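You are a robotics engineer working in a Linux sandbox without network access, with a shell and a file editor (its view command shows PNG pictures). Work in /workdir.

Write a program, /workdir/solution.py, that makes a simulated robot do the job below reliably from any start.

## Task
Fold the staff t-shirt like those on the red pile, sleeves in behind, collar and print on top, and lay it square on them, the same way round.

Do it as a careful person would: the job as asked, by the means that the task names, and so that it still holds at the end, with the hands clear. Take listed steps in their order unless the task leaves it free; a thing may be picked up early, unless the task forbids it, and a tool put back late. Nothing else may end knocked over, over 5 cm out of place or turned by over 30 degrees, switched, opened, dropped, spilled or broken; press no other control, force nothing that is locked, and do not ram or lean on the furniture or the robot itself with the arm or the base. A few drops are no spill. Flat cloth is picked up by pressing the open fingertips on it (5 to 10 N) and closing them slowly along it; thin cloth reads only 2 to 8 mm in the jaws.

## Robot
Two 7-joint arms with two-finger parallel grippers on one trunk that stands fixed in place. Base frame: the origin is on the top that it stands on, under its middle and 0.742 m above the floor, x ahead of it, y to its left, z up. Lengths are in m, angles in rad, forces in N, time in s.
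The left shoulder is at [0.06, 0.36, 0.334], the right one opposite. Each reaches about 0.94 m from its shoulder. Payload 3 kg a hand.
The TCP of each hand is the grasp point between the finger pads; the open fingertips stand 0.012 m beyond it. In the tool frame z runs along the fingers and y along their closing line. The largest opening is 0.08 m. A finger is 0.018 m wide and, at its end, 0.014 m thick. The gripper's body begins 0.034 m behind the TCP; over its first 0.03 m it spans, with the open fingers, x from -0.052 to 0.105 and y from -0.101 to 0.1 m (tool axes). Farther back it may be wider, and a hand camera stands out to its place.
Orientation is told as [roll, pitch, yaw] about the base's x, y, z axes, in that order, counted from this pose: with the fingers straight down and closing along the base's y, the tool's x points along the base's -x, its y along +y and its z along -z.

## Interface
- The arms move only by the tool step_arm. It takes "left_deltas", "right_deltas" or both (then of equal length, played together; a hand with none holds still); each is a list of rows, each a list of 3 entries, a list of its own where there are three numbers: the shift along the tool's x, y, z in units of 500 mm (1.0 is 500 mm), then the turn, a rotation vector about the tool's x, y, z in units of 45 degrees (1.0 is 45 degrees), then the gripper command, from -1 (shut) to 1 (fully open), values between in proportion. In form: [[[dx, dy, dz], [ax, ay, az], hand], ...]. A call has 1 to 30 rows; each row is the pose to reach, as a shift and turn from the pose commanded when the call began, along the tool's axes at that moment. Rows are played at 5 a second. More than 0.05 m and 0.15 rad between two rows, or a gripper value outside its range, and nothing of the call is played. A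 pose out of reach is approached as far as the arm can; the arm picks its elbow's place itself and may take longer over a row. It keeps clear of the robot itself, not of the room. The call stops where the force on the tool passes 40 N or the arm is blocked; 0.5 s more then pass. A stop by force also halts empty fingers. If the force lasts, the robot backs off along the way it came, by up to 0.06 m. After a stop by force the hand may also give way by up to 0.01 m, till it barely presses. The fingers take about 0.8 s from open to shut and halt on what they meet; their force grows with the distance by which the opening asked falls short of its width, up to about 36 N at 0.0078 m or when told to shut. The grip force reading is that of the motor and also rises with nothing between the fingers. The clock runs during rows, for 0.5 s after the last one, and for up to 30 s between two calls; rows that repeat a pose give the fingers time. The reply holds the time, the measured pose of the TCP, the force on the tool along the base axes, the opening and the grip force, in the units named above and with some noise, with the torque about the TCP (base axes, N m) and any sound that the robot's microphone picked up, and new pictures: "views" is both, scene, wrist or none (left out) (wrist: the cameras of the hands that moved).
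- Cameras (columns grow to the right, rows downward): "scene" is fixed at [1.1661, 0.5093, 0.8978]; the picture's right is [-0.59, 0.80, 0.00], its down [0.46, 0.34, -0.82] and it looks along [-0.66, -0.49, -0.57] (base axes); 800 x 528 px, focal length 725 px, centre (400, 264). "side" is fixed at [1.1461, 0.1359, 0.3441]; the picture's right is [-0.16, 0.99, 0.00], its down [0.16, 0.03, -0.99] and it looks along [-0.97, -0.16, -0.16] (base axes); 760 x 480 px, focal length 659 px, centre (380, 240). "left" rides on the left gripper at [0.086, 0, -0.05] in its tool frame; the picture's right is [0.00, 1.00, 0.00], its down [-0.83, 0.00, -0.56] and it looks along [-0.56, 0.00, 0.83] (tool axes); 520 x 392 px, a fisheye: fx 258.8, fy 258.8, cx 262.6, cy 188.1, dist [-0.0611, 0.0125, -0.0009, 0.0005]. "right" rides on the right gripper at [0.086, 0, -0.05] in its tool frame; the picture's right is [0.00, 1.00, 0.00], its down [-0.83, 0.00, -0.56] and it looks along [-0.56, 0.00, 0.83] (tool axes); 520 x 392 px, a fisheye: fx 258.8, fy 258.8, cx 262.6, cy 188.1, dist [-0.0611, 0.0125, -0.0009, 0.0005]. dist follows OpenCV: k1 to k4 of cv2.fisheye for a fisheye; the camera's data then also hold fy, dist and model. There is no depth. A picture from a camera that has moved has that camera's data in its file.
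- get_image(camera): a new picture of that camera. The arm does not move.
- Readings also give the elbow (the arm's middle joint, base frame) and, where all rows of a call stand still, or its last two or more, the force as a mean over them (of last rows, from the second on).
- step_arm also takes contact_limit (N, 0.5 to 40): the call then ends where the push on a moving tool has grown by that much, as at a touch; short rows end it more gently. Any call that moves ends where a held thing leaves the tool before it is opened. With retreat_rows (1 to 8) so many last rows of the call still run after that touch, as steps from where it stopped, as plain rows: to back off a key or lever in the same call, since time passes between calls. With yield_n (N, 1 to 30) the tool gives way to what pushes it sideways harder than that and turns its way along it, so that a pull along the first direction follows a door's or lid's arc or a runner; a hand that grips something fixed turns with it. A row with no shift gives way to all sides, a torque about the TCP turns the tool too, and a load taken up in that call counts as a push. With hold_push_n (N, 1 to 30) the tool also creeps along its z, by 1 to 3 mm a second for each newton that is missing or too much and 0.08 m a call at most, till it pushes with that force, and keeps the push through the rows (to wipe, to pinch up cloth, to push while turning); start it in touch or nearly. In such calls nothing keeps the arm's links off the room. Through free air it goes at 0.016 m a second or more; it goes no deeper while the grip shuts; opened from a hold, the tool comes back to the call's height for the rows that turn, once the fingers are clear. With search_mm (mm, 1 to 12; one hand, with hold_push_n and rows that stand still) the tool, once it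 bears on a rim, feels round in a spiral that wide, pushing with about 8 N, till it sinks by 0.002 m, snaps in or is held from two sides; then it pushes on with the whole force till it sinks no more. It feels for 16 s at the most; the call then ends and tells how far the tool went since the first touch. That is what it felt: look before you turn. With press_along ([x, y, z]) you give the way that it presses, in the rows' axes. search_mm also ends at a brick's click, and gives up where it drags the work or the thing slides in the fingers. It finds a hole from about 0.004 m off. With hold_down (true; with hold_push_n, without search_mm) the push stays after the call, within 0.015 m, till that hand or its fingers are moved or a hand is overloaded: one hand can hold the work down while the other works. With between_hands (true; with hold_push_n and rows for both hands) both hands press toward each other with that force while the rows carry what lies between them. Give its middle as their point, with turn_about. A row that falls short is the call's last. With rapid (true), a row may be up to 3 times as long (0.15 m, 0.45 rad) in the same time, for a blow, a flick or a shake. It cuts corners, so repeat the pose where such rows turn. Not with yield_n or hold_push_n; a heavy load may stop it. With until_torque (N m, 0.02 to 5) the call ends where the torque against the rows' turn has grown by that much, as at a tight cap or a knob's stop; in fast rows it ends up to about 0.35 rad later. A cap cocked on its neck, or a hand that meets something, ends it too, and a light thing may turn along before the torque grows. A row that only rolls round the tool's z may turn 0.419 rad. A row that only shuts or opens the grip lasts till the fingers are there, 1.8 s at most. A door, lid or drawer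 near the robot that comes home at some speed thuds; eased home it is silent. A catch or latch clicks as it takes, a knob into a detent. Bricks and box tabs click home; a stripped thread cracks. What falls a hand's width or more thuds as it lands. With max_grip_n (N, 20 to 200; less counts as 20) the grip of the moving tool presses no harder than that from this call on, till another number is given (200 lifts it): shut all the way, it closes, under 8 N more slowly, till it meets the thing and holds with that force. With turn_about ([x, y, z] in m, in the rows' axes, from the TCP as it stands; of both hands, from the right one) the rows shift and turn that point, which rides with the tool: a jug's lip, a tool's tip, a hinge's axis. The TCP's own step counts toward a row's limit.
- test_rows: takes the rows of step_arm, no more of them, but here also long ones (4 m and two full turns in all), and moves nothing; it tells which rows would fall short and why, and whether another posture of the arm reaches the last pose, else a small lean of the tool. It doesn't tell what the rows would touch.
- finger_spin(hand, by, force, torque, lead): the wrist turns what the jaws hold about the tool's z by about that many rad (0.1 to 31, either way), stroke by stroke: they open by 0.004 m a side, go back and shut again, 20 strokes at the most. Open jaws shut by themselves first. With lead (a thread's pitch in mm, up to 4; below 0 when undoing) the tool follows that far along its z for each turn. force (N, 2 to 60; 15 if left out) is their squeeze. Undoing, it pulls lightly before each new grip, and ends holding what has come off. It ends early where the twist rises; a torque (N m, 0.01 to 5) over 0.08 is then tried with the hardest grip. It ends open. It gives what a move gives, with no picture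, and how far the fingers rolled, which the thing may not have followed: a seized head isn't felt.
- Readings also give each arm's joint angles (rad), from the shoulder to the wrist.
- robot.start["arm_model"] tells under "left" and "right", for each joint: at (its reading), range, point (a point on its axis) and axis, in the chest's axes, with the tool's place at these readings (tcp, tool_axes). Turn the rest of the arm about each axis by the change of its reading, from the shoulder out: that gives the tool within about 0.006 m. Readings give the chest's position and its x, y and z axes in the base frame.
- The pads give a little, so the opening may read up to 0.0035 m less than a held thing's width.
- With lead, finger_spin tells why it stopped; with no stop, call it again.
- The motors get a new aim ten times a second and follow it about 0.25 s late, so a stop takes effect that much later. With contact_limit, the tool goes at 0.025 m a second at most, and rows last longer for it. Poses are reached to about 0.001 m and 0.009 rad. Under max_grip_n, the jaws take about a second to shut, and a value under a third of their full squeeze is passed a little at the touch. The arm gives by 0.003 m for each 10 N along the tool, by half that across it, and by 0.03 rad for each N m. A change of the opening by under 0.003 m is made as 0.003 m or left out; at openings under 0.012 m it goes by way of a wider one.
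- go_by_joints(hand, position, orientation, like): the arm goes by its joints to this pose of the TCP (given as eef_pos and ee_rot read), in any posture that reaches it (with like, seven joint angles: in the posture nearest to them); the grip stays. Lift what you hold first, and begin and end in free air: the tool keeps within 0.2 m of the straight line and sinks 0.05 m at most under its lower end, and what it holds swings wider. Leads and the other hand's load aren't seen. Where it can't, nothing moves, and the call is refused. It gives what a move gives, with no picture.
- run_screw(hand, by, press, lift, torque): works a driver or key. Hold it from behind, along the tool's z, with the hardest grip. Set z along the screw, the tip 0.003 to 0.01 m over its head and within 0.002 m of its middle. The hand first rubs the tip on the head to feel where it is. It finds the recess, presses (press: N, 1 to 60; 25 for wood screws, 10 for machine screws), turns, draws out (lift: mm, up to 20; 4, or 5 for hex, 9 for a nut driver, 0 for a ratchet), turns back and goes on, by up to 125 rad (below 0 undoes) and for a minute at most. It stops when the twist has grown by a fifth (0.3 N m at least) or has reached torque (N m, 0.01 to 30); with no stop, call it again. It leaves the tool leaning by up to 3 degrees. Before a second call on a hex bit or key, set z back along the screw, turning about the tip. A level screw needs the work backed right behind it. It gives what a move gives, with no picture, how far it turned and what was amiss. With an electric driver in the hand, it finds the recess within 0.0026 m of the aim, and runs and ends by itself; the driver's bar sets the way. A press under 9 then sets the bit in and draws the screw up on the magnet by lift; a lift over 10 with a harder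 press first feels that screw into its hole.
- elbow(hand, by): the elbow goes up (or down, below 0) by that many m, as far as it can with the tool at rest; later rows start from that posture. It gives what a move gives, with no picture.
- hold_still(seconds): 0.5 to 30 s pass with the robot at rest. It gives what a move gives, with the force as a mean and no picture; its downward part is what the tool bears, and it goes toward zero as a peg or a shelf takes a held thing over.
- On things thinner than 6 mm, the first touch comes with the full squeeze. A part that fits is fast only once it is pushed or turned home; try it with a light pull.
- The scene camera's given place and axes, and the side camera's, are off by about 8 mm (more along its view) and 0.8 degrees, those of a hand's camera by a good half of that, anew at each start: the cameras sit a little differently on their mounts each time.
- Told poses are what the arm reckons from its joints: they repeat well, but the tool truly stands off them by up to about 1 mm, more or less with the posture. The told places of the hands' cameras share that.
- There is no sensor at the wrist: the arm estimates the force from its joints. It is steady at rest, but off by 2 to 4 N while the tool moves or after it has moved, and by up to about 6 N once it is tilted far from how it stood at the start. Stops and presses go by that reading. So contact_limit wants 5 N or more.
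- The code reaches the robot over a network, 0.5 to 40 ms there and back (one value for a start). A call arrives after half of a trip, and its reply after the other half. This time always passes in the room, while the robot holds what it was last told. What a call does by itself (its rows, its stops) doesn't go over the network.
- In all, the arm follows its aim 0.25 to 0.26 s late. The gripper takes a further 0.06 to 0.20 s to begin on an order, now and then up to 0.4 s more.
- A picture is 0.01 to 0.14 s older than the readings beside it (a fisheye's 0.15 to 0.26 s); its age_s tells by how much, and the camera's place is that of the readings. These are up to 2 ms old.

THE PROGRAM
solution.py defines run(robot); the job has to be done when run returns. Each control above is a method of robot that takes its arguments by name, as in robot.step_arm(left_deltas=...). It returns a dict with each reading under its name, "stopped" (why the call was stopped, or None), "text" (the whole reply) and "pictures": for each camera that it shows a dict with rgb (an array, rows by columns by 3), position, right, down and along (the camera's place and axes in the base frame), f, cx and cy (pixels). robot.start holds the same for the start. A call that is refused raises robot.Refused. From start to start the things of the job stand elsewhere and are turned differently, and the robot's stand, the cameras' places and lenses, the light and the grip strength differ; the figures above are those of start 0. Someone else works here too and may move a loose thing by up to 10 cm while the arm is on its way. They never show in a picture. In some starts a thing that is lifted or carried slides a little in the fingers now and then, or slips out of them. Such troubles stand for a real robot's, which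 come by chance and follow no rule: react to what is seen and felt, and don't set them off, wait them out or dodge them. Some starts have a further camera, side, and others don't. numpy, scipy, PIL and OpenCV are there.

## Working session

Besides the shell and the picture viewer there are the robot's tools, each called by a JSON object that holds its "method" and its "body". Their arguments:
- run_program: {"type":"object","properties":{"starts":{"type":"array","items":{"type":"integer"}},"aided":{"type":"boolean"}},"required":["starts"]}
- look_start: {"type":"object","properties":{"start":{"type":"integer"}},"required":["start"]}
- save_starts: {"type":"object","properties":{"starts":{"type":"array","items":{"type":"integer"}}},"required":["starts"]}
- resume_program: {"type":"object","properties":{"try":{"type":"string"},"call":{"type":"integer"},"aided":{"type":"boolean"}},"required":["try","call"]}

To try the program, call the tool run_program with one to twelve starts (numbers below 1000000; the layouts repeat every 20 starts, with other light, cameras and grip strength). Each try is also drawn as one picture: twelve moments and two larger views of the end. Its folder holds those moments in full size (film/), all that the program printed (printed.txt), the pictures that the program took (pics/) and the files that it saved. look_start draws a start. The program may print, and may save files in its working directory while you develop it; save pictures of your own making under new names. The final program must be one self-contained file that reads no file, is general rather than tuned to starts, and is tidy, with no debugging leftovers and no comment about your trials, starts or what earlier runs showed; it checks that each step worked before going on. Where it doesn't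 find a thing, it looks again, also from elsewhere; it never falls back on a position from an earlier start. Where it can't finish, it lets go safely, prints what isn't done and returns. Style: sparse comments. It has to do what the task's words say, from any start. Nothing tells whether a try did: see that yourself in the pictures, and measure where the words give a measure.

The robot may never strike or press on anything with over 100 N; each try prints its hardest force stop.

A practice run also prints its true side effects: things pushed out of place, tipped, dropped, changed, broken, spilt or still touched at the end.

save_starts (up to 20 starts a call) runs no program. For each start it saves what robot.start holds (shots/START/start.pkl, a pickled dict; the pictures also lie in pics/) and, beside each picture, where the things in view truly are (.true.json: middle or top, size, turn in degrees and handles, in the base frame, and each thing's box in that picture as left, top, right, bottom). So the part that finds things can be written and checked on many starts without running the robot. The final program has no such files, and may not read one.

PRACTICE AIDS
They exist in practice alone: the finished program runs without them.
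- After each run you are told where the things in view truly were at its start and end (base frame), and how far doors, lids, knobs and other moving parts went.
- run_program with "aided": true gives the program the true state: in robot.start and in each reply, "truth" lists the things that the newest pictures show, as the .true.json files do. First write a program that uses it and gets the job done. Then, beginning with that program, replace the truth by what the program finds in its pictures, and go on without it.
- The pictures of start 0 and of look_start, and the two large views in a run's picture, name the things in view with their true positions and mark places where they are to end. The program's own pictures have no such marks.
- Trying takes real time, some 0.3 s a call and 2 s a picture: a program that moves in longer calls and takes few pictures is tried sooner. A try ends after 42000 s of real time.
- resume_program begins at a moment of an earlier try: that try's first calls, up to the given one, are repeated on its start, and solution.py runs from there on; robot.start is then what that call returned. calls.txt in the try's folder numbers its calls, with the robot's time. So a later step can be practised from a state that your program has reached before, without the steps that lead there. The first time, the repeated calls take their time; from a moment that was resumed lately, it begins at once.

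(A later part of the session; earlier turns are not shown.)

```bash
cd /workdir; cat dev/job.py
```

```text
HANG = np.array([0.38, 0.0, 1.04])
HANG_YAW = {"left": 0.55, "right": 3.54}
BACK_LENGTH = 0.66
HEM = 0.052
DIAGONAL = 0.732
SEAM = 0.23
EMPTY = 0.0006
BOTH_LAYERS = 0.0055
ATTEMPTS = 8
LOOKOUTS = np.array([[(0.5, 0.3, 0), (0.4, -0.14, 0)], [(0.35, 0.62, 0), (0.45, -0.5, 0)], [(0.62, 0.2, 0), (0.3, -0.2, 0)]])


class Job:
    def __init__(self, robot):
        self.arms = Arms(robot)
        self.trim = {h: np.zeros(3) for h in HANDS}
        self.idle = dict.fromkeys(HANDS, 0.0)
        self.table = -0.005
        self.pile = self.brink = None
        self.spread_on = self.folded = None
        self.attempt = 0

    def holds(self, hand):
        return self.arms.aim[hand][2] == 0

    def has_cloth(self, hand):
        return self.holds(hand) and EMPTY <= self.arms.width(hand) < 0.025

    def insist(self, complaint, errors, limits):
        """Limits widen a little with each attempt."""
        log('insist',complaint,np.array(errors,float),np.array(limits))  #dev
        if np.any(np.greater(errors, np.multiply(limits, 1 + 0.1 * self.attempt))):
            raise Setback(complaint)
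        if VAR.get('force','#') in complaint: VAR.pop('force'); raise Setback('FORCED '+complaint)  #dev

    def go(self, *steps, **options):
        if not self.arms.move(*steps, **options):
            raise Setback(self.arms.reading["stopped"] or "a pose was out of reach")
        if any(self.holds(h) and not self.has_cloth(h) for h in HANDS):
            raise Setback("the shirt is not in the fingers")

    def route(self, *stations):
        """Steps through stations {hand: (position, yaw, tilt)}, each hand leaning as its arm needs."""
        now = {h: (p, *yaw_and_tilt(turn)) for h, (p, turn, _) in self.arms.aim.items() if any(h in s for s in stations)}
        paths = {h: [] for h in now}
        for station in stations:
            legs = {}
            for h, old in now.items():
                now[h] = (*station[h], *(None, old[1], np.zeros(3))[len(station[h]):]) if h in station else old
                legs[h] = [(p, easy_yaw(h, p, yaw), tilt) for p, yaw, tilt in (old, now[h])]
            count = np.ceil(max(max(length(b[0] - a[0]) / 0.069, abs(b[1] - a[1]) / 0.45, 1) for a, b in legs.values()))
            for h, leg in legs.items():
                for f in np.arange(1, count + 1) / count:
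                    p, yaw, tilt = (a + f * (b - a) for a, b in zip(*leg))
                    paths[h].append((p if f == 1 or self.holds(h) else kept_clear(h, p), yaw, tilt))
        poses = {h: [None if h in paths else self.arms.aim[h]] * max(map(len, paths.values())) for h in HANDS}
        for h in sorted(paths, reverse=True) * len(paths):
            poses[h] = leaning_path(h, paths[h], poses[OTHER[h]], self.pile)
        return [dict(zip(paths, step)) for step in zip(*(poses[h] for h in paths))]

    def overhead(self, hand, target, height, yaw=None):
        ahead = toward(bearing(hand, target) if yaw is None else yaw)
        reach = (target - SHOULDER[hand]) * LEVEL
        place = kept_clear(hand, target + height * UP - unit(reach) * excess(length(reach) - 0.56))
        p, turn = camera_pose(place, target + 0.12 * height * ahead, np.cross(UP, ahead))
        return (p, *yaw_and_tilt(turn))

    def photograph(self, hands, *steps):
        self.go(*steps, {"rows": 2, **{h: () for h in hands}}, views="both", **FAST)  #dev
        #final self.go(*steps, {"rows": 2, **{h: () for h in hands}}, views="wrist", **FAST)
        return [View(self.arms.reading["pictures"][h], self.trim[h]) for h in hands]

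    def look(self, station):
        """Pictures from the hands of a station; any other free hand goes aside."""
        free = [h for h in HANDS if not self.holds(h)]
        rise = {h: (self.arms.place(h) * LEVEL + 0.24 * UP,) for h in free if self.arms.place(h)[2] < 0.2}
        aside = {h: (np.array([0.36, 0.69 * SIDE[h], 0.36]), -0.3 * SIDE[h]) for h in free}
        steps = self.route(*filter(None, [rise, aside | station]))
        steps[-1] = {h: (*pose, 0.08) for h, pose in steps[-1].items()}
        views = self.photograph(list(station), *steps) if station else self.go(*steps, **FAST)
        self.arms.raise_elbows(free)
        return views

    def look_at(self, target):
        hand = min(HANDS, key=lambda h: self.holds(h) + abs(length((target - SHOULDER[h]) * LEVEL) - 0.4))
        return self.look({hand: self.overhead(hand, target, 0.46)})

    def search(self, name, find):
        views = []
        for left, right in LOOKOUTS:
            views += self.look({"left": self.overhead("left", left, 0.58), "right": self.overhead("right", right, 0.62)})
            found = find(views)
            if found is not None:
                return found, views
        raise Setback(f"{name} is not in view")

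    def pinch(self, grips, opening, slack=0.15, inward=0.0, thickness=EMPTY, run_up=()):
        """Pinch up cloth at {hand: (point, yaw)}; a hand leans only about its closing line."""
        twist, tilt = (m.ravel() for m in np.meshgrid(np.linspace(-slack, slack, 13), np.linspace(-0.64, 0.64, 33)))
        options = {}
        for h, (p, yaw) in grips.items():
            p = p * LEVEL + (self.table + PILE_HEIGHT * (pile_gap(self.pile, p) < 0.02) + 0.016) * UP
            turns = spin((yaw + twist)[:, None] * UP) @ DOWNWARD @ spin(tilt[:, None] * [0, 1, 0])
            cost = 0.1 * tilt ** 2 + 0.02 * (twist / slack) ** 2 + 0.2 * excess(abs(wound(h, p, yaw + twist)) - 2.4)
            options[h] = (p, turns, cost + 0.5 * strain(h, p + 0.06 * UP, turns, self.pile))
        chosen = best_pair(options, self.pile, self.arms.aim)
        log('pinch',{h:(np.round(options[h][0]-.016*UP,3).tolist(),*np.round([grips[h][1],twist[i],tilt[i],strain(h,options[h][0],options[h][1][i],self.pile)],2).tolist()) for h,i in chosen.items()})  #dev
        for h, i in chosen.items():
            spot, turn = options[h][0] + inward * abs(twist[i]) + (run_up[h] if h in run_up else 0), options[h][1][i]
            steps = self.route({h: (kept_clear(h, spot + 0.134 * UP), *yaw_and_tilt(turn))})
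            self.go(*steps, {h: (spot + 0.064 * UP, turn, opening)}, {h: (spot + 0.026 * UP,), "step": 0.013}, **FAST)
            self.touch(h)
            if h in run_up:
                skim = self.arms.place(h) + 0.004 * UP
                self.go({h: (skim,), "rows": 2}, {h: (skim - run_up[h],)}, step=0.008, views='wrist')
                self.touch(h)
        if thickness == EMPTY:
            self.shut(grips)
        for h in grips:
            for again in range(2):
                if self.holds(h) and self.arms.width(h) >= thickness:
                    break
                if self.holds(h):
                    log('MISSED',h)  #dev
                    self.arms.move({h: (None, None, opening + 0.01 * again)})
                self.press_and_shut(h)
        self.go()

    def touch(self, hand):
        self.idle[hand] = -self.arms.aim[hand][1][:, 2] @ self.arms.reading[hand + "_force"]
        self.arms.move({hand: (self.arms.place(hand) * LEVEL + (self.table - 0.005) * UP,)}, step=0.004, contact_limit=5)

    def press_and_shut(self, hand):
        push = float(np.clip(8 + self.idle[hand], 6.5, 10))
        if not self.arms.move({"rows": 5, hand: ()}, {hand: (None, None, 0.0)}, hold_push_n=push, views='both'):
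            self.shut([hand])

    def shut(self, hands):
        for _ in range(3):
            if self.arms.move({h: (None, None, 0.0) for h in hands}, views='both'):
                return

    def locate_pile(self):
        """Seen from two opposite ways, the print also shows how far each camera sits off its told place."""
        rough, survey = self.search("the pile", lambda views: find_pile(views, self.table))
        target = rough(0.03, 0, PILE_HEIGHT)
        views = [self.look({"right": self.overhead("right", target, 0.44, bearing("right", target) + turn)})[0]
                 for turn in (-0.6, np.pi - 0.6)]
        views += self.look({"left": self.overhead("left", rough(0.07), 0.48)})
        marks = [find_print(*plan_view([v], self.table + PILE_HEIGHT), rough(PILE_PRINT)) for v in views]
        if any(mark is None for mark in marks) or np.ptp(marks, axis=0).max() > 0.06:
            raise Setback("the views of the pile do not agree")
        for h, i in (("right", 0), ("left", 2)):
            self.trim[h] += ((marks[0] + marks[1]) / 2 - marks[i]) @ views[i].axes
        views = [View(v.camera, self.trim[h]) for v, h in zip(views + survey, ("right", "right", "left", *HANDS))]
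        piles = [find_pile([v], self.table) or rough for v in views[:2]]
        log('trim',self.trim,*[(p.origin.round(4),round(np.degrees(p.angle),1),0) for p in piles])  #dev
        self.pile = Frame((piles[0].origin + piles[1].origin) / 2, heading(piles[0].a + piles[1].a))
        self.brink = find_brink(views, self.pile)

    def pinch_tip(self):
        """The left hand takes the heap by a tip that sticks out; returns the heap's middle."""
        heap, _ = self.search("the shirt", lambda views: loose_cloth(views, self.pile))
        found = sorted(tips(heap), key=lambda t: self.brink.local(t[0])[0] > 0.01)
        tip, out = found[self.attempt // 2 % len(found)]
        heap = loose_cloth(self.look({"left": self.overhead("left", tip - 0.03 * out, 0.42)}), self.pile)
        if heap is None:
            raise Setback("the shirt is no longer where it was seen")
        tip, out = min(tips(heap), key=lambda t: length(t[0] - tip))
        self.pinch({"left": (GRID[heap][length(GRID[heap] - tip) < 0.04].mean(0), heading(-out))}, 0.06, slack=1.1)
        if not self.attempt:
            self.table = self.pile.origin[2] = self.arms.place("left")[2] - 0.016
        return GRID[heap].mean(0)

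    def pinch_chest(self):
        """Hung by the right of its chest, a folded shirt has the left sleeve's corner lowest."""
        shirt, self.folded = self.folded, None
        spots = shirt(0.23, np.linspace(-0.1, -0.04, 13))
        gap = pile_gap(self.pile, spots)
        spot = spots[excess(0.07 - np.maximum(gap, -2.5 * gap)).argmin()]
        self.look({})
        yaw = min((shirt.angle + np.pi / 2, shirt.angle - np.pi / 2), key=lambda yaw: abs(wound("right", spot, yaw) - 0.6))
        self.pinch({"right": (spot, yaw)}, 0.064, thickness=BOTH_LAYERS)
        return spot

    def hang(self, hand, middle):
        self.look({})
        p, tilt = self.arms.place(hand), 1.45 * toward(bearing(hand, HANG) - np.pi / 2)
        self.go(*self.route({hand: ((p + middle) / 2 * LEVEL + max(p[2], 0.25) * UP,)},
                            {hand: (middle * LEVEL + max(p[2], 0.65) * UP, HANG_YAW[hand])},
                            {hand: (HANG, HANG_YAW[hand], tilt)}), **FAST)

    def take_lowest(self, hand):
        eye, ways = HANG * LEVEL + 0.265 * UP, toward(-SIDE[hand] * np.radians([92, 148, 120]))
        poses = [camera_pose(eye - 0.31 * way, eye + 0.065 * UP, np.cross(UP, way)) for way in ways]
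        for lower in (0, 0.2, 0.4):
            if lower:
                self.go({OTHER[hand]: (HANG - lower * UP,)})
            corner = lowest_corner([self.photograph([hand], {hand: pose})[0] for pose in poses], eye + 0.035 * UP)
            log('corner',corner)  #dev
            if corner is not None:
                break
        else:
            raise Setback("no hanging corner is in view")
        way = ways[-1]
        turn, spot = spin(1.6 * np.cross(way, UP)) @ down(heading(way)), corner + 0.024 * UP
        self.go({hand: (spot - 0.11 * way, turn)}, {hand: (spot + 0.008 * way,), "step": 0.025}, **FAST)
        self.go({hand: (None, None, 0.0)})
        return length(self.arms.place(OTHER[hand]) - spot)

    def hand_over(self, hand, span):
        """The upper hand goes down past the lower one and lets go."""
        def ends(slope):
            arm = (span / 2 - 0.025) * np.array([0, np.cos(slope), SIDE[hand] * np.sin(slope)])
            return {h: (HANG - 0.4 * UP + SIDE[h] * arm, -SIDE[h] * np.pi / 2) for h in HANDS}

        self.go(*self.route(ends(0), ends(-0.7)), views='scene', **FAST)
        self.go({hand: (None, None, 0.08)})

    def take_diagonal(self):
        """The lowest point of a hanging shirt is a corner; hung by a sleeve, it is the opposite hem corner."""
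        middle = HANG if any(map(self.holds, HANDS)) else self.pinch_chest() if self.folded else self.pinch_tip()
        for _ in range(3):
            hand = next(filter(self.holds, HANDS))
            self.hang(hand, middle)
            span, middle = self.take_lowest(OTHER[hand]), HANG
            log('span',span)  #dev
            if span > 0.66:
                return
            self.hand_over(hand, span)
        raise Setback("the shirt does not hang free")

    def spread(self):
        """Taut between a sleeve and the opposite hem corner, the shirt is swept onto the table, shoulders first."""
        run = spreading_site(self.pile, self.brink)
        sleeve = run(0.17, 0.25, 0.04 + 0.03 * (pile_gap(self.pile, run(0.17, 0.25)) < 0.04))
        rays = sleeve + np.linspace(0.47, DIAGONAL - 0.02, 9)[:, None, None] * toward(run.angle - np.arange(1.25, 1.6, 0.03))
        along, across = run.local(rays[:-1])
        cost = awkward("right", rays[:-1]) + 2 * excess(self.brink.local(rays[-1])[0] + 0.13) + 0.05 * across - 0.3 * along
        i, j = np.unravel_index(cost.argmin(), cost.shape)
        ray, rest = rays[:, j], rays[i, j]
        log('spread',run.origin,np.degrees(run.angle),length(self.arms.place("left") - self.arms.place("right")),np.array(run.local(ray[-1])),np.array(run.local(rest)))  #dev

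        def hold(*places):
            return {h: (p, run.angle + turn) for h, p, turn in zip(HANDS, places, (-np.pi / 2, np.pi / 2))}

        def taut(p, slope=0.5):
            return hold(p, p + DIAGONAL * (np.sin(slope) * UP - np.cos(slope) * run.l))

        self.go(*self.route(hold(run(0.05, 0.27, 0.58), run(0.05, -0.39, 0.64)), taut(run(-0.09, 0.2, 0.31))), **FAST)
        self.arms.raise_elbows(HANDS)
        steps = self.route(*[taut(run(*q)) for q in VAR['sweep']], taut(sleeve))
        self.go(steps[0] | {"rows": 3}, *steps[1:], views='scene', **FAST)
        self.go(*self.route({"right": (ray[-3] + 0.27 * UP,)}, {"right": (ray[-1] + 0.1 * UP,)},
                            {"right": (rest + 0.05 * UP,)}), step=0.045)
        self.go({"right": (None, None, 0.08)})
        return Frame(run(0.013, 0.005), run.angle - 0.33)

    def look_at_collar(self, site):
        cloth = loose_cloth(self.look_at(site(0.05, -0.01)), self.pile)
        found = None if cloth is None else find_collar(cloth, site)
        if found: log('neck',found[0].origin,np.degrees(found[0].angle),np.array(site.local(found[0].origin)),*[e[58] for e in found[1]])  #dev
        return found or (None, None)

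    def release_sleeve(self, site):
        """The sleeve is kept for another sweep unless both shoulders lie open."""
        neck, edges = self.look_at_collar(site)
        p = self.arms.place("left")
        if not neck or neck.local(p)[1] < 0.235:
            if neck or self.attempt % 2:
                self.go({"left": (kept_clear("left", p - 0.12 * self.brink.a + 0.03 * UP),)}, {"left": (None, None, 0.08)})
            raise Setback("the shirt did not spread out")
        slope = wrap(heading(edges[1][45] - edges[1][8]) - neck.angle + np.pi / 2)
        log('slope',slope)  #dev
        if slope < 0.27 and self.attempt < 4:
            raise Setback("a shoulder is tucked under")
        seam = Frame(edges[0][0], heading(edges[0][50] - edges[0][5]))
        along, across = seam.local(p)
        log('sleeve',along,across,neck.local(p)[1])  #dev
        self.go({"left": (seam(max(along, VAR['out']), min(across, -0.022), p[2]),)}, step=0.015)
        if VAR['flick']:
            p = self.arms.place("left") - 0.016 * UP
            self.go({"left": (p, None, 0.016)}, {"left": (p + 0.08 * toward(site.angle + 0.33),)}, step=0.012)
        self.go({"left": (None, None, 0.08)})

    def take_shoulders(self, site, next_site):
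        neck, edges = self.look_at_collar(site)
        if not neck:
            raise Setback("the collar does not lie open")
        grips, flips, i = {}, {}, round(0.145 / CELL)
        for h, edge in zip(HANDS, edges):
            inward = heading(edge[i + 6] - edge[i - 12]) - SIDE[h] * np.pi / 2
            p = edge[i] + 0.018 * toward(inward)
            poses = (p, inward), (next_site(SHOULDER_DROP, SIDE[h] * SHOULDER_GRIP), next_site.angle)
            flips[h] = min((0, np.pi * (h == "left")), key=lambda flip: np.ptp([0, *(wound(h, q, yaw + flip) for q, yaw in poses)]))
            grips[h] = (p, inward + flips[h])
        self.pinch(grips, 0.05, slack=0.7, inward=0.022 * neck.a, run_up={"left": edges[0][i - 18] - edges[0][i]} if VAR['slide'] else {})
        log("flips",flips)  #dev
        self.spread_on = None
        return flips

    def halve(self, site, flips):
        """Hanging by its shoulders, the shirt is laid down hem first and then back over itself."""
        log('halve',site.origin,np.degrees(site.angle))  #dev

        def hold(along, up, tilt=0.35):
            return {h: (site(along, SIDE[h] * SHOULDER_GRIP, up), site.angle + flips[h], tilt * site.l) for h in HANDS}

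        planned, site = site, Frame(site(HEM, 0.022), site.angle)
        hanging = hold(0.08, 0.69, 0)
        rise = {h: (kept_clear(h, 0.8 * self.arms.place(h) + 0.2 * hanging[h][0] + 0.1 * UP),) for h in HANDS}
        self.go(*self.route(rise, hanging), **FAST)
        self.go(*self.route(hold(-0.03, 0.671)), {"rows": 5}, views='scene')
        self.arms.raise_elbows(HANDS)
        self.go(*self.route(hold(-0.03, 0.626), hold(0.12, 0.561), hold(0.24, 0.441)), step=0.03)
        corner = find_hem(common(self.photograph(HANDS), "cloth", GRID + (self.table + 0.004) * UP, unseen=1), planned)
        offset = corner - (HEM, SEAM)
        shift = np.clip(np.nan_to_num(offset), -0.04, (0.02, 0.04))
        site = Frame(planned(*shift), site.angle)
        log('hem',corner,site.origin)  #dev
        end = hold(SHOULDER_DROP, 0.025, 0.4)
        for p, _, _ in end.values():
            p[2] += np.interp(pile_gap(self.pile, p), [0.04, 0.12, 0.14], [PILE_HEIGHT + 0.008, 0.012, 0])
        above = {h: (p + 0.015 * site.a + 0.05 * UP, *turn) for h, (p, *turn) in end.items()}
        self.go(*self.route(hold(0.395, 0.311, 0), hold(0.195, 0.21, 0.4), above, end), step=0.03, views='scene')
        self.go({h: (self.arms.place(h) - 0.005 * SIDE[h] * site.l,) for h in HANDS}, {h: (None, None, 0.04) for h in HANDS})
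        self.folded = site
        self.insist("the hem does not lie straight", abs(np.nan_to_num(offset - shift, nan=0.025)), 0.022)

    def take_crease(self):
        """Both hands pinch the two layers where the left side is to fold under."""
        site = self.folded
        views = self.look_at(site(0.17, 0.03))
        cloth, ink = plan_view(views, self.table + 0.012)
        middle, mask = find_print(cloth, ink, site(PRINT)), loose_cloth(views, self.pile)
        if middle is None or mask is None:
            # Face down, the right of its chest lies on the left.
            self.folded = None if mask is None else Frame(site(0, 0.17), site.angle)
            raise Setback("the print is not on top")
        rim, horns = rim_and_horns(mask)
        expected = Frame(middle, site.angle)(HORN[0] - PRINT, HORN[1])
        horn = min(rim[horns], key=lambda p: length(p - expected), default=middle)
        log('horn',np.array(site.local(horn)),np.array(site.local(middle)))  #dev
        self.insist("the chest does not lie flat", np.abs(Frame(expected, site.angle).local(horn)), (0.022, 0.04))
        angle = heading(middle - horn) + np.arcsin(HORN[1] / length(middle - horn))
        shirt = self.folded = Frame(Frame(horn, angle)(*-HORN, self.table), angle)
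        fold = 0.15 + np.median(np.nan_to_num(run_out(cloth, shirt(0.15, CREASE + np.linspace(-0.02, 0.02, 5)), shirt.a, 0.28)))
        log('crease',shirt.origin,np.degrees(wrap(shirt.angle-site.angle)),np.array(site.local(shirt.origin)),fold,0.15+run_out(cloth, shirt(0.15, [-.14,0,.14]), shirt.a, 0.28),shirt.local(middle)[0])  #dev
        self.insist("the halved shirt is not as long as the pile", abs(fold - PILE_SIZE[0]), 0.024)
        near = np.clip(shirt.local(site(HEM + 0.026, CREASE))[0], 0.06, 0.088)
        grips = {"right": (shirt(near, CREASE), shirt.angle), "left": (shirt(fold - 0.03, CREASE), shirt.angle + np.pi)}
        self.pinch(grips, 0.064, thickness=BOTH_LAYERS)
        return fold

    def follow_pile(self):
        """The pile may have been moved since it was measured."""
        views = self.photograph(["right"])
        seen = find_pile(views, self.table, self.pile(PILE_PRINT), 0.45)
        log('follow',seen and (np.round(self.pile.local(seen.origin),4),np.degrees(wrap(seen.angle-self.pile.angle))))  #dev
        if seen and length(seen.origin - self.pile.origin) + 0.2 * abs(wrap(seen.angle - self.pile.angle)) > 0.03:
            self.pile = seen

    def lay_on_pile(self, fold):
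        """Hanging by one crease, the shirt tucks its far side under as it is laid out and back."""
        shirt, self.folded = Frame(self.folded(fold / 2), self.folded.angle), None
        along = {h: shirt.local(self.arms.place(h))[0] + SIDE[h] * 0.002 for h in HANDS}
        lean = {h: yaw_and_tilt(self.arms.aim[h][1])[1] @ shirt.l + 0.15 * (h == "right") for h in HANDS}

        def hold(across, up, tilt=0.0, share=1.0):
            turn = wrap(self.pile.angle - shirt.angle + 1) - 1
            f = Frame(shirt.origin + share * (self.pile.origin - shirt.origin), shirt.angle + share * turn)
            station = {h: (f(along[h], across, PILE_HEIGHT + up), f.angle + np.pi * (h == "left"), lean[h] * f.l - tilt * f.a)
                       for h in HANDS}
            for h, (p, _, _) in station.items():
                for _ in range(50):
                    p += 0.003 * (length(p - SHOULDER[h]) > 0.925) * np.sign((SHOULDER[h] - p) @ f.l) * f.l
            return station

        self.go(*self.route(hold(0.0, 0.3, share=0)), views='scene')
        self.go(*self.route(*[hold(0.03 + 0.21 * s, 0.54, share=s) for s in (0.15, 0.6, 1)]), views='both')
        self.follow_pile()
        self.go(*self.route(hold(0.16, 0.54)), step=0.025)
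        self.arms.raise_elbows(HANDS)
        self.go(*self.route(hold(0.095, 0.515)), {"rows": 3}, step=0.02)
        self.go(*self.route(hold(-0.05, 0.38), hold(-0.14, 0.29)), step=0.025, views='both')
        self.go(*self.route(hold(0.015, 0.13, 0.3), hold(0.122, 0.03, 0.5)), step=0.025, views='both')
        self.go({h: (None, None, 0.035) for h in HANDS})
        self.folded = Frame(self.pile(-fold / 2), self.pile.angle)
        self.go({h: (self.arms.place(h) - 0.07 * self.arms.aim[h][1][:, 2],) for h in HANDS}, step=0.02)

    def pat_corners(self):
        self.look({})
        for p in self.pile([-0.11, 0.14, 0.14, -0.11], [0.115, 0.115, -0.115, -0.115], PILE_HEIGHT):
            if awkward("right", p) < 0.04:
                yaw = self.pile.angle + np.pi / 2 * (wound("right", p, self.pile.angle) < 0.5)
                self.go(*self.route({"right": (p + 0.1 * UP, yaw)}, {"right": (p + 0.06 * UP, yaw)}), **FAST)
                self.arms.move({"right": (p + 0.005 * UP, None, 0.05)}, step=0.005, contact_limit=5)
                self.go({"right": (p + 0.1 * UP,)})

    def check_pile(self, fold):
        views = self.look({"right": self.overhead("right", self.pile.origin, 0.5)})
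        self.arms.robot.get_image(camera='side') if 'side' in self.arms.robot.start['pictures'] else 0  #dev
        cloth, ink = plan_view(views, self.table + PILE_HEIGHT + 0.013)
        middle = find_print(cloth, ink, self.folded(PRINT))
        if middle is None:
            raise Setback("the print is not on top of the pile")
        self.insist("the shirt is not in the middle of the pile", np.abs(np.subtract(self.folded.local(middle), (PRINT, 0))), (0.02, 0.025))
        reach = [np.nan_to_num(side, nan=1).max() for side in sides(cloth, self.pile, 0.26)[2:]]
        self.insist("the shirt sticks out over the pile", reach - PILE_SIZE[[1, 1, 0, 0]] / 2, (0.028, 0.028, 0.024, 0.03))

    def fold_shirt(self):
        if not self.pile:
            self.locate_pile()
        site, self.spread_on = self.spread_on, None
        if not site:
            self.take_diagonal()
            site = self.spread()
            self.release_sleeve(site)
            self.spread_on = site
        next_site = halving_site(self.pile, self.brink)
        self.halve(next_site, self.take_shoulders(site, next_site))
        fold = self.take_crease()
        self.lay_on_pile(fold)
        self.pat_corners()
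        self.check_pile(fold)

    def regroup(self):
        """After a setback at most one hand keeps the shirt, and none if it still lies as last seen."""
        keeper = None if self.spread_on or self.folded else next(filter(self.has_cloth, HANDS), None)
        self.arms.move({h: (None, None, 0.08) for h in HANDS if h != keeper})

    def let_go(self):
        for hand in filter(self.holds, HANDS):
            spot = halving_site(self.pile, self.brink)(0.12, 0.1)
            self.arms.move(*self.route(*({hand: (spot + height * UP, HANG_YAW[hand])} for height in (0.85, 0.12))))
            self.arms.move({hand: (None, None, 0.08)})
        self.look({})


def run(robot):
    dev_setup(robot)  #dev
    job = Job(robot)
    for job.attempt in range(ATTEMPTS):
        try:
            job.fold_shirt()
            dev_after(job)  #dev
            return
        except (Setback, robot.Refused) as setback:
            print(f"Attempt {job.attempt + 1}: {setback}.")
            log('SETBACK',job.attempt,setback)  #dev
            with suppress(robot.Refused):
                job.regroup()
    with suppress(Setback, robot.Refused):
        job.let_go()
    print("Not done: the shirt does not lie neatly folded on the pile.")
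```

```bash
cd /workdir; cat dev/motion.py; cat dev/plan.py
```

```text
import re
from contextlib import suppress

import cv2
import numpy as np
from scipy import ndimage
from scipy.optimize import least_squares
from scipy.spatial.transform import Rotation

HANDS = ("left", "right")
OTHER = {"left": "right", "right": "left"}
SIDE = {"left": 1.0, "right": -1.0}
SHOULDER = {h: np.array([0.06, 0.36 * SIDE[h], 0.334]) for h in HANDS}
UP = np.array([0.0, 0.0, 1.0])
LEVEL = np.array([1.0, 1.0, 0.0])
DOWNWARD = np.diag([-1.0, 1.0, -1.0])
CAMERA_AT = np.array([0.086, 0.0, -0.05])
CAMERA_AXES = np.array([[0, 1, 0], [-0.8268, 0, -0.5625], [-0.5625, 0, 0.8268]]).T
FAST = dict(rapid=True, step=0.07, swing=0.24)


class Setback(Exception):
    pass


def unit(v):
    v = np.asarray(v, float)
    return v / (np.linalg.norm(v, axis=-1, keepdims=True) + 1e-12)


def length(v):
    return np.linalg.norm(v, axis=-1)


def heading(v):
    return np.arctan2(v[1], v[0])


def toward(angle):
    return np.stack([np.cos(angle), np.sin(angle), np.zeros_like(angle, float)], -1)


def wrap(angle, period=2 * np.pi):
    return (angle + period / 2) % period - period / 2


def excess(x):
    return np.maximum(x, 0)


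def spin(rotvec):
    return Rotation.from_rotvec(rotvec).as_matrix()


def down(yaw):
    return spin(yaw * UP) @ DOWNWARD


def bearing(hand, p):
    return heading(p - SHOULDER[hand])


def wound(hand, p, yaw):
    """How far the wrist is turned from the middle of its range."""
    return wrap(yaw - bearing(hand, p) + 0.785 * SIDE[hand])


def easy_yaw(hand, p, yaw):
    return bearing(hand, p) - 0.785 * SIDE[hand] + wound(hand, p, yaw)


def yaw_and_tilt(turn):
    tilt = unit(np.cross(-UP, turn[:, 2])) * np.arccos(min(1, -turn[2, 2]))
    return heading(spin(-tilt) @ turn[:, 1]) - np.pi / 2, tilt


def camera_pose(place, target, right):
    along = unit(np.subtract(target, place))
    right = unit(right - along * np.dot(right, along))
    axes = np.stack([right, np.cross(along, right), along], 1)
    turn = Rotation.from_matrix(axes @ CAMERA_AXES.T).as_matrix()
    return place - turn @ CAMERA_AT, turn


class Arms:
    """Plays steps of the form {hand: (position, orientation, opening)}; None keeps a value."""

    def __init__(self, robot):
        self.robot = robot
        self.reading = robot.start
        self.aim = {h: (*self.measured(h), 0.08 if self.width(h) > 0.02 else 0.0) for h in HANDS}

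    def measured(self, hand):
        turn = Rotation.from_euler("xyz", self.reading[hand + "_ee_rot"]).as_matrix()
        return np.array(self.reading[hand + "_eef_pos"]), turn @ DOWNWARD

    def place(self, hand):
        return self.aim[hand][0]

    def width(self, hand):
        return self.reading[hand + "_gripper_width"]

    def track(self, steps, step, swing):
        now = {h: self.aim[h] for h in HANDS if any(h in s for s in steps)}
        track = {h: [] for h in now}
        for s in steps:
            goal, turns, count = {}, {}, s.get("rows", 1)
            for h, old in now.items():
                new = (*s.get(h, ()), None, None, None)
                goal[h] = tuple(o if n is None else n for o, n in zip(old, new))
                turns[h] = Rotation.from_matrix(old[1].T @ goal[h][1]).as_rotvec()
                need = max(length(goal[h][0] - old[0]) / s.get("step", step), length(turns[h]) / swing)
                count = max(count, int(np.ceil(need - 0.01)))
            for h, (p, turn, opening) in now.items():
                track[h] += [(p + f * (goal[h][0] - p), turn @ spin(f * turns[h]), goal[h][2])
                             for f in np.arange(1, count + 1) / count]
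            now = goal
        return track

    def rows(self, track):
        rows = {}
        for h, poses in track.items():
            p, turn, _ = self.aim[h]
            rows[h + "_deltas"] = [[(turn.T @ (q - p) / 0.5).tolist(),
                                    (Rotation.from_matrix(turn.T @ r).as_rotvec() * 4 / np.pi).tolist(),
                                    opening / 0.04 - 1] for q, r, opening in poses[:30]]
        return rows

    def move(self, *steps, step=0.04, swing=0.13, views=None, **options):
        """True if the hands arrive; rows that fall a little short on the way are passed over."""
        misses = 0
        while steps:
            track = self.track(steps, step, swing)
            steps = [dict(zip(track, poses)) for poses in zip(*track.values())]
            shown = {"views": views} if views and len(steps) <= 30 else {}
            self.reading = self.robot.step_arm(**self.rows(track), **options, **shown)
            short = re.search(r"out of reach\D*(\d+)", self.reading["text"])
            played = min(int(short[1]) if short else 30, len(steps))
            reached, steps = steps[played - 1], steps[played:]
            for h, pose in reached.items():
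                moved = short or self.reading["stopped"] or "hold_push_n" in options
                self.aim[h] = (*self.measured(h), pose[2]) if moved else pose
            misses += bool(short)
            if self.reading["stopped"] or misses > 6:
                return False
            if short and any(length(self.place(h) - p) > (0.08 if steps else 0.03) for h, (p, _, _) in reached.items()):
                return False
            if short and steps and misses == 1:
                self.raise_elbows(HANDS)
        return True

    def raise_elbows(self, hands):
        for h in hands:
            p, turn, opening = self.aim[h]
            outward = unit(np.cross(UP, p - 0.207 * turn[:, 2] - SHOULDER[h]))
            if opening == 0.08 and abs(self.reading[h + "_joint angles"][2]) > 1.3:
                way = bearing(h, p)
                roll = SIDE[h] * (easy_yaw(h, p, yaw_and_tilt(turn)[0]) - way)
                with suppress(self.robot.Refused):
                    self.reading = self.robot.go_by_joints(
                        hand=h, position=p.tolist(), like=[-SIDE[h] * way, 0, 0, 2, 0, 1.4, roll],
                        orientation=Rotation.from_matrix(turn @ DOWNWARD).as_euler("xyz").tolist())
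            elif abs((self.reading[h + "_elbow"] - SHOULDER[h]) @ outward) > 0.11:
                with suppress(self.robot.Refused):
                    self.reading = self.robot.elbow(hand=h, by=0.2)


VAR={}  #dev
CREASE = 0.143
SHOULDER_GRIP = 0.195
SHOULDER_DROP = 0.057


def awkward(hand, p, mast=0.21):
    """How hard it is for a hand to work above a point: too near or far, or by the mast or the other arm."""
    p, own = p * LEVEL, SHOULDER[hand] * LEVEL
    reach, across = length(p - own), length(p - SHOULDER[OTHER[hand]] * LEVEL)
    past = own + unit(p - own) * np.clip(-unit(p - own) @ own, 0, reach)[..., None]
    return (0.5 * excess(0.30 - reach) + 3 * excess(0.23 - reach) + 3 * excess(reach - 0.74)
            + 3 * excess(mast - length(p)) + 3 * excess(0.14 - length(past))
            + 0.3 * excess(0.31 - across) + 3 * excess(0.25 - across))


def kept_clear(hand, p):
    for centre, room in ((0, 0.2), (SHOULDER[hand], 0.26), (SHOULDER[OTHER[hand]], 0.31)):
        away = (p - centre) * LEVEL
        p = p + unit(away) * excess(room - length(away))
    return p


def blocked(p):
    return excess(0.075 - length(p * LEVEL)) + sum(excess(0.11 - length((p - s) * LEVEL)) for s in SHOULDER.values())


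def overhang(brink, p):
    over = np.maximum(brink.local(p)[0], -0.1 - brink.local(p)[1])
    return excess(over + 0.015) + 0.03 * excess(over + 0.1) + blocked(p)


def overlap(pile, p):
    return excess(0.02 - pile_gap(pile, p)) + 0.03 * excess(0.08 - pile_gap(pile, p))


def best_site(cost, degrees, height):
    x, y, angle = (m.ravel() for m in np.meshgrid(np.arange(0.08, 0.62, 0.01), np.arange(-0.28, 0.385, 0.01),
                                                  np.radians(np.arange(*degrees, 5.0))))
    sites = Frame(np.stack([x, y, np.full_like(x, height)], -1), angle)
    costs = cost(sites)
    return Frame(sites.origin[costs.argmin()], angle[costs.argmin()])


def halving_site(pile, brink):
    """Where the neck of the halved shirt is to lie; its right side may rest on the pile."""
    def cost(site):
        total = awkward("right", site(0.06, CREASE)) + awkward("left", site(0.31, CREASE))
        total += sum(awkward(h, site(along, SIDE[h] * SHOULDER_GRIP)) for h in HANDS for along in (0.055, 0.35))
        total += sum(overhang(brink, site(0, across)) + 0.5 * overlap(pile, site(0, across)) for across in (0, 0.08))
        for across, on_table, off_pile in ((-0.23, 0.3, 0.1), (-0.12, 1, 0.2), (0.04, 2, 1), (0.14, 3, 3), (0.23, 1, 1)):
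            for p in (site(along, across) for along in (0.04, 0.19, 0.345)):
                total += on_table * overhang(brink, p) + off_pile * overlap(pile, p)
        return total

    return best_site(cost, (-10, 71), pile.origin[2])


def spreading_site(pile, brink):
    """Where the neck is to land, and the way of the sweep."""
    def cost(site):
        total = awkward("left", site(0.11, 0.17)) + awkward("right", site(-0.015, -0.2)) + awkward("right", site(0.3, -0.33))
        total += 2 * excess(0.095 - pile_gap(pile, site(-0.025, -0.2))) + 0.5 * overhang(brink, site(0.44, -0.42))
        total += sum(0.5 * awkward("left", site(*p), mast=0.165) for p in ((-0.11, 0.2), (-0.03, 0.215), (0.17, 0.25)))
        total += sum(blocked(site(-0.14, across)) for across in np.linspace(-0.4, 0.1, 11))
        for p in ((-0.03, -0.23), (-0.05, -0.06), (0, 0.09), (0.135, 0.195)):
            total += 3 * overhang(brink, site(*p)) + 2 * overlap(pile, site(*p))
        for p in ((0.17, 0.27), (0.21, 0.1), (0.25, -0.05), (0.28, -0.2)):
            total += 0.4 * overhang(brink, site(*p))
        return total + 0.1 * overlap(pile, site(0.06, -0.3))

    return best_site(cost, (-15, 21), pile.origin[2])


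LIMB_RADII = np.array([0.04, 0.04, 0.04, 0.03, 0.06, 0.065, 0.055, 0.085, 0.07, 0.07, 0.08, 0.07])
PALM = np.array([(x, s * y, z) for s in (1, -1) for x, y, z in (
    (-0.052, 0.02, -0.042), (0.105, 0.02, -0.034), (0.025, 0.1, -0.034), (-0.025, 0.1, -0.034), (-0.025, 0.06, -0.034))])
TILTS = 0.1 * np.array([(x, y, 0) for x in range(-16, 17) for y in range(-16, 17) if np.hypot(x, y) <= 16])
SWAY = 0.25 * length(TILTS[:, None] - TILTS) ** 2


def limbs(hand, p, turn):
    """Spheres along an arm with its elbow up, and the distance from its shoulder to its wrist."""
    x, y, z = np.moveaxis(turn, -1, 0)
    shoulder = SHOULDER[hand]
    back = shoulder - (p - 0.207 * z)
    wrist = p - 0.207 * z + 0.088 * unit(back - z * np.sum(back * z, -1, keepdims=True))
    span, way = length(wrist - shoulder), unit(wrist - shoulder)
    cos = np.clip((span ** 2 - 0.0475) / (0.654 * span), -1, 1)[..., None]
    elbow = shoulder + 0.327 * (cos * way + np.sqrt(1 - cos ** 2) * unit(UP - way * way[..., 2:]))
    spheres = [p - 0.065 * z + s * y for s in (-0.07, 0, 0.07)] + [p - 0.06 * z + 0.086 * x]
    spheres += [p - s * z for s in (0.14, 0.207, 0.25)] + [wrist + s * (elbow - wrist) for s in (0, 0.33, 0.66, 1)]
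    return np.stack(spheres + [(elbow + shoulder) / 2], -2), span


def strain(hand, p, turns, pile, other=None):
    spheres, span = limbs(hand, p, turns)
    cost = 0.4 * excess(0.3 - span) + excess(0.25 - span) + 3 * excess(0.22 - span) + excess(span - 0.68) + 3 * excess(span - 0.71)
    cost += excess(LIMB_RADII + 0.05 - length(spheres * LEVEL)).max(-1)
    for h, shoulder in SHOULDER.items():
        gap = spheres - shoulder
        gap[..., 2] = excess(gap[..., 2])
        cost += excess(LIMB_RADII + 0.11 - length(gap))[..., :7 if h == hand else None].max(-1)
    cost += excess(LIMB_RADII + 0.165 - length(spheres - SHOULDER[OTHER[hand]] * [1, 0.86, 1])).max(-1)
    palm = p + np.swapaxes(turns @ PALM.T, -1, -2)
    floor = pile.origin[2] + np.interp(pile_gap(pile, palm), [0.02, 0.04], [PILE_HEIGHT, 0]) if pile else 0
    cost += 5 * excess(floor + 0.018 - palm[..., 2]).max(-1)
    if other is not None:
        gaps = length(spheres[..., None, :] - limbs(OTHER[hand], *other[:2])[0])
        gap = (gaps - LIMB_RADII[:, None] - LIMB_RADII).min((-1, -2))
        cost += 0.5 * excess(0.085 - gap) + 2 * excess(0.065 - gap)
    return cost


def best_pair(options, pile, standing):
    """From {hand: (position, orientations, their costs)}, the orientations that suit both arms."""
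    chosen, poses = {}, {h: None if h in options else standing[h] for h in HANDS}
    for hand in list(options) * len(options):
        p, turns, cost = options[hand]
        chosen[hand] = np.argmin(cost + strain(hand, p, turns, pile, poses[OTHER[hand]]))
        poses[hand] = (p, turns[chosen[hand]])
    return chosen


def leaning_path(hand, path, others, pile):
    """Poses along a path of (position, yaw, tilt), leant smoothly so that the arm is strained least."""
    total, layers = 0.25 * length(TILTS) ** 2, []
    for (p, yaw, tilt), other, weight in zip(path, others, [1] * (len(path) - 1) + [3]):
        moves = total + SWAY
        turns = spin(TILTS + tilt) @ down(yaw)
        cost = 0.04 * length(TILTS) ** 2 + excess(length(TILTS + tilt) - 1.7) + strain(hand, p, turns, pile, other)
        total = (moves.min(1) if layers else total) + weight * cost
        layers.append((p, turns, moves.argmin(1)))
    poses, i = [], total.argmin()
    for p, turns, before in layers[::-1]:
        poses, i = [(p, turns[i])] + poses, before[i]
    return poses
```

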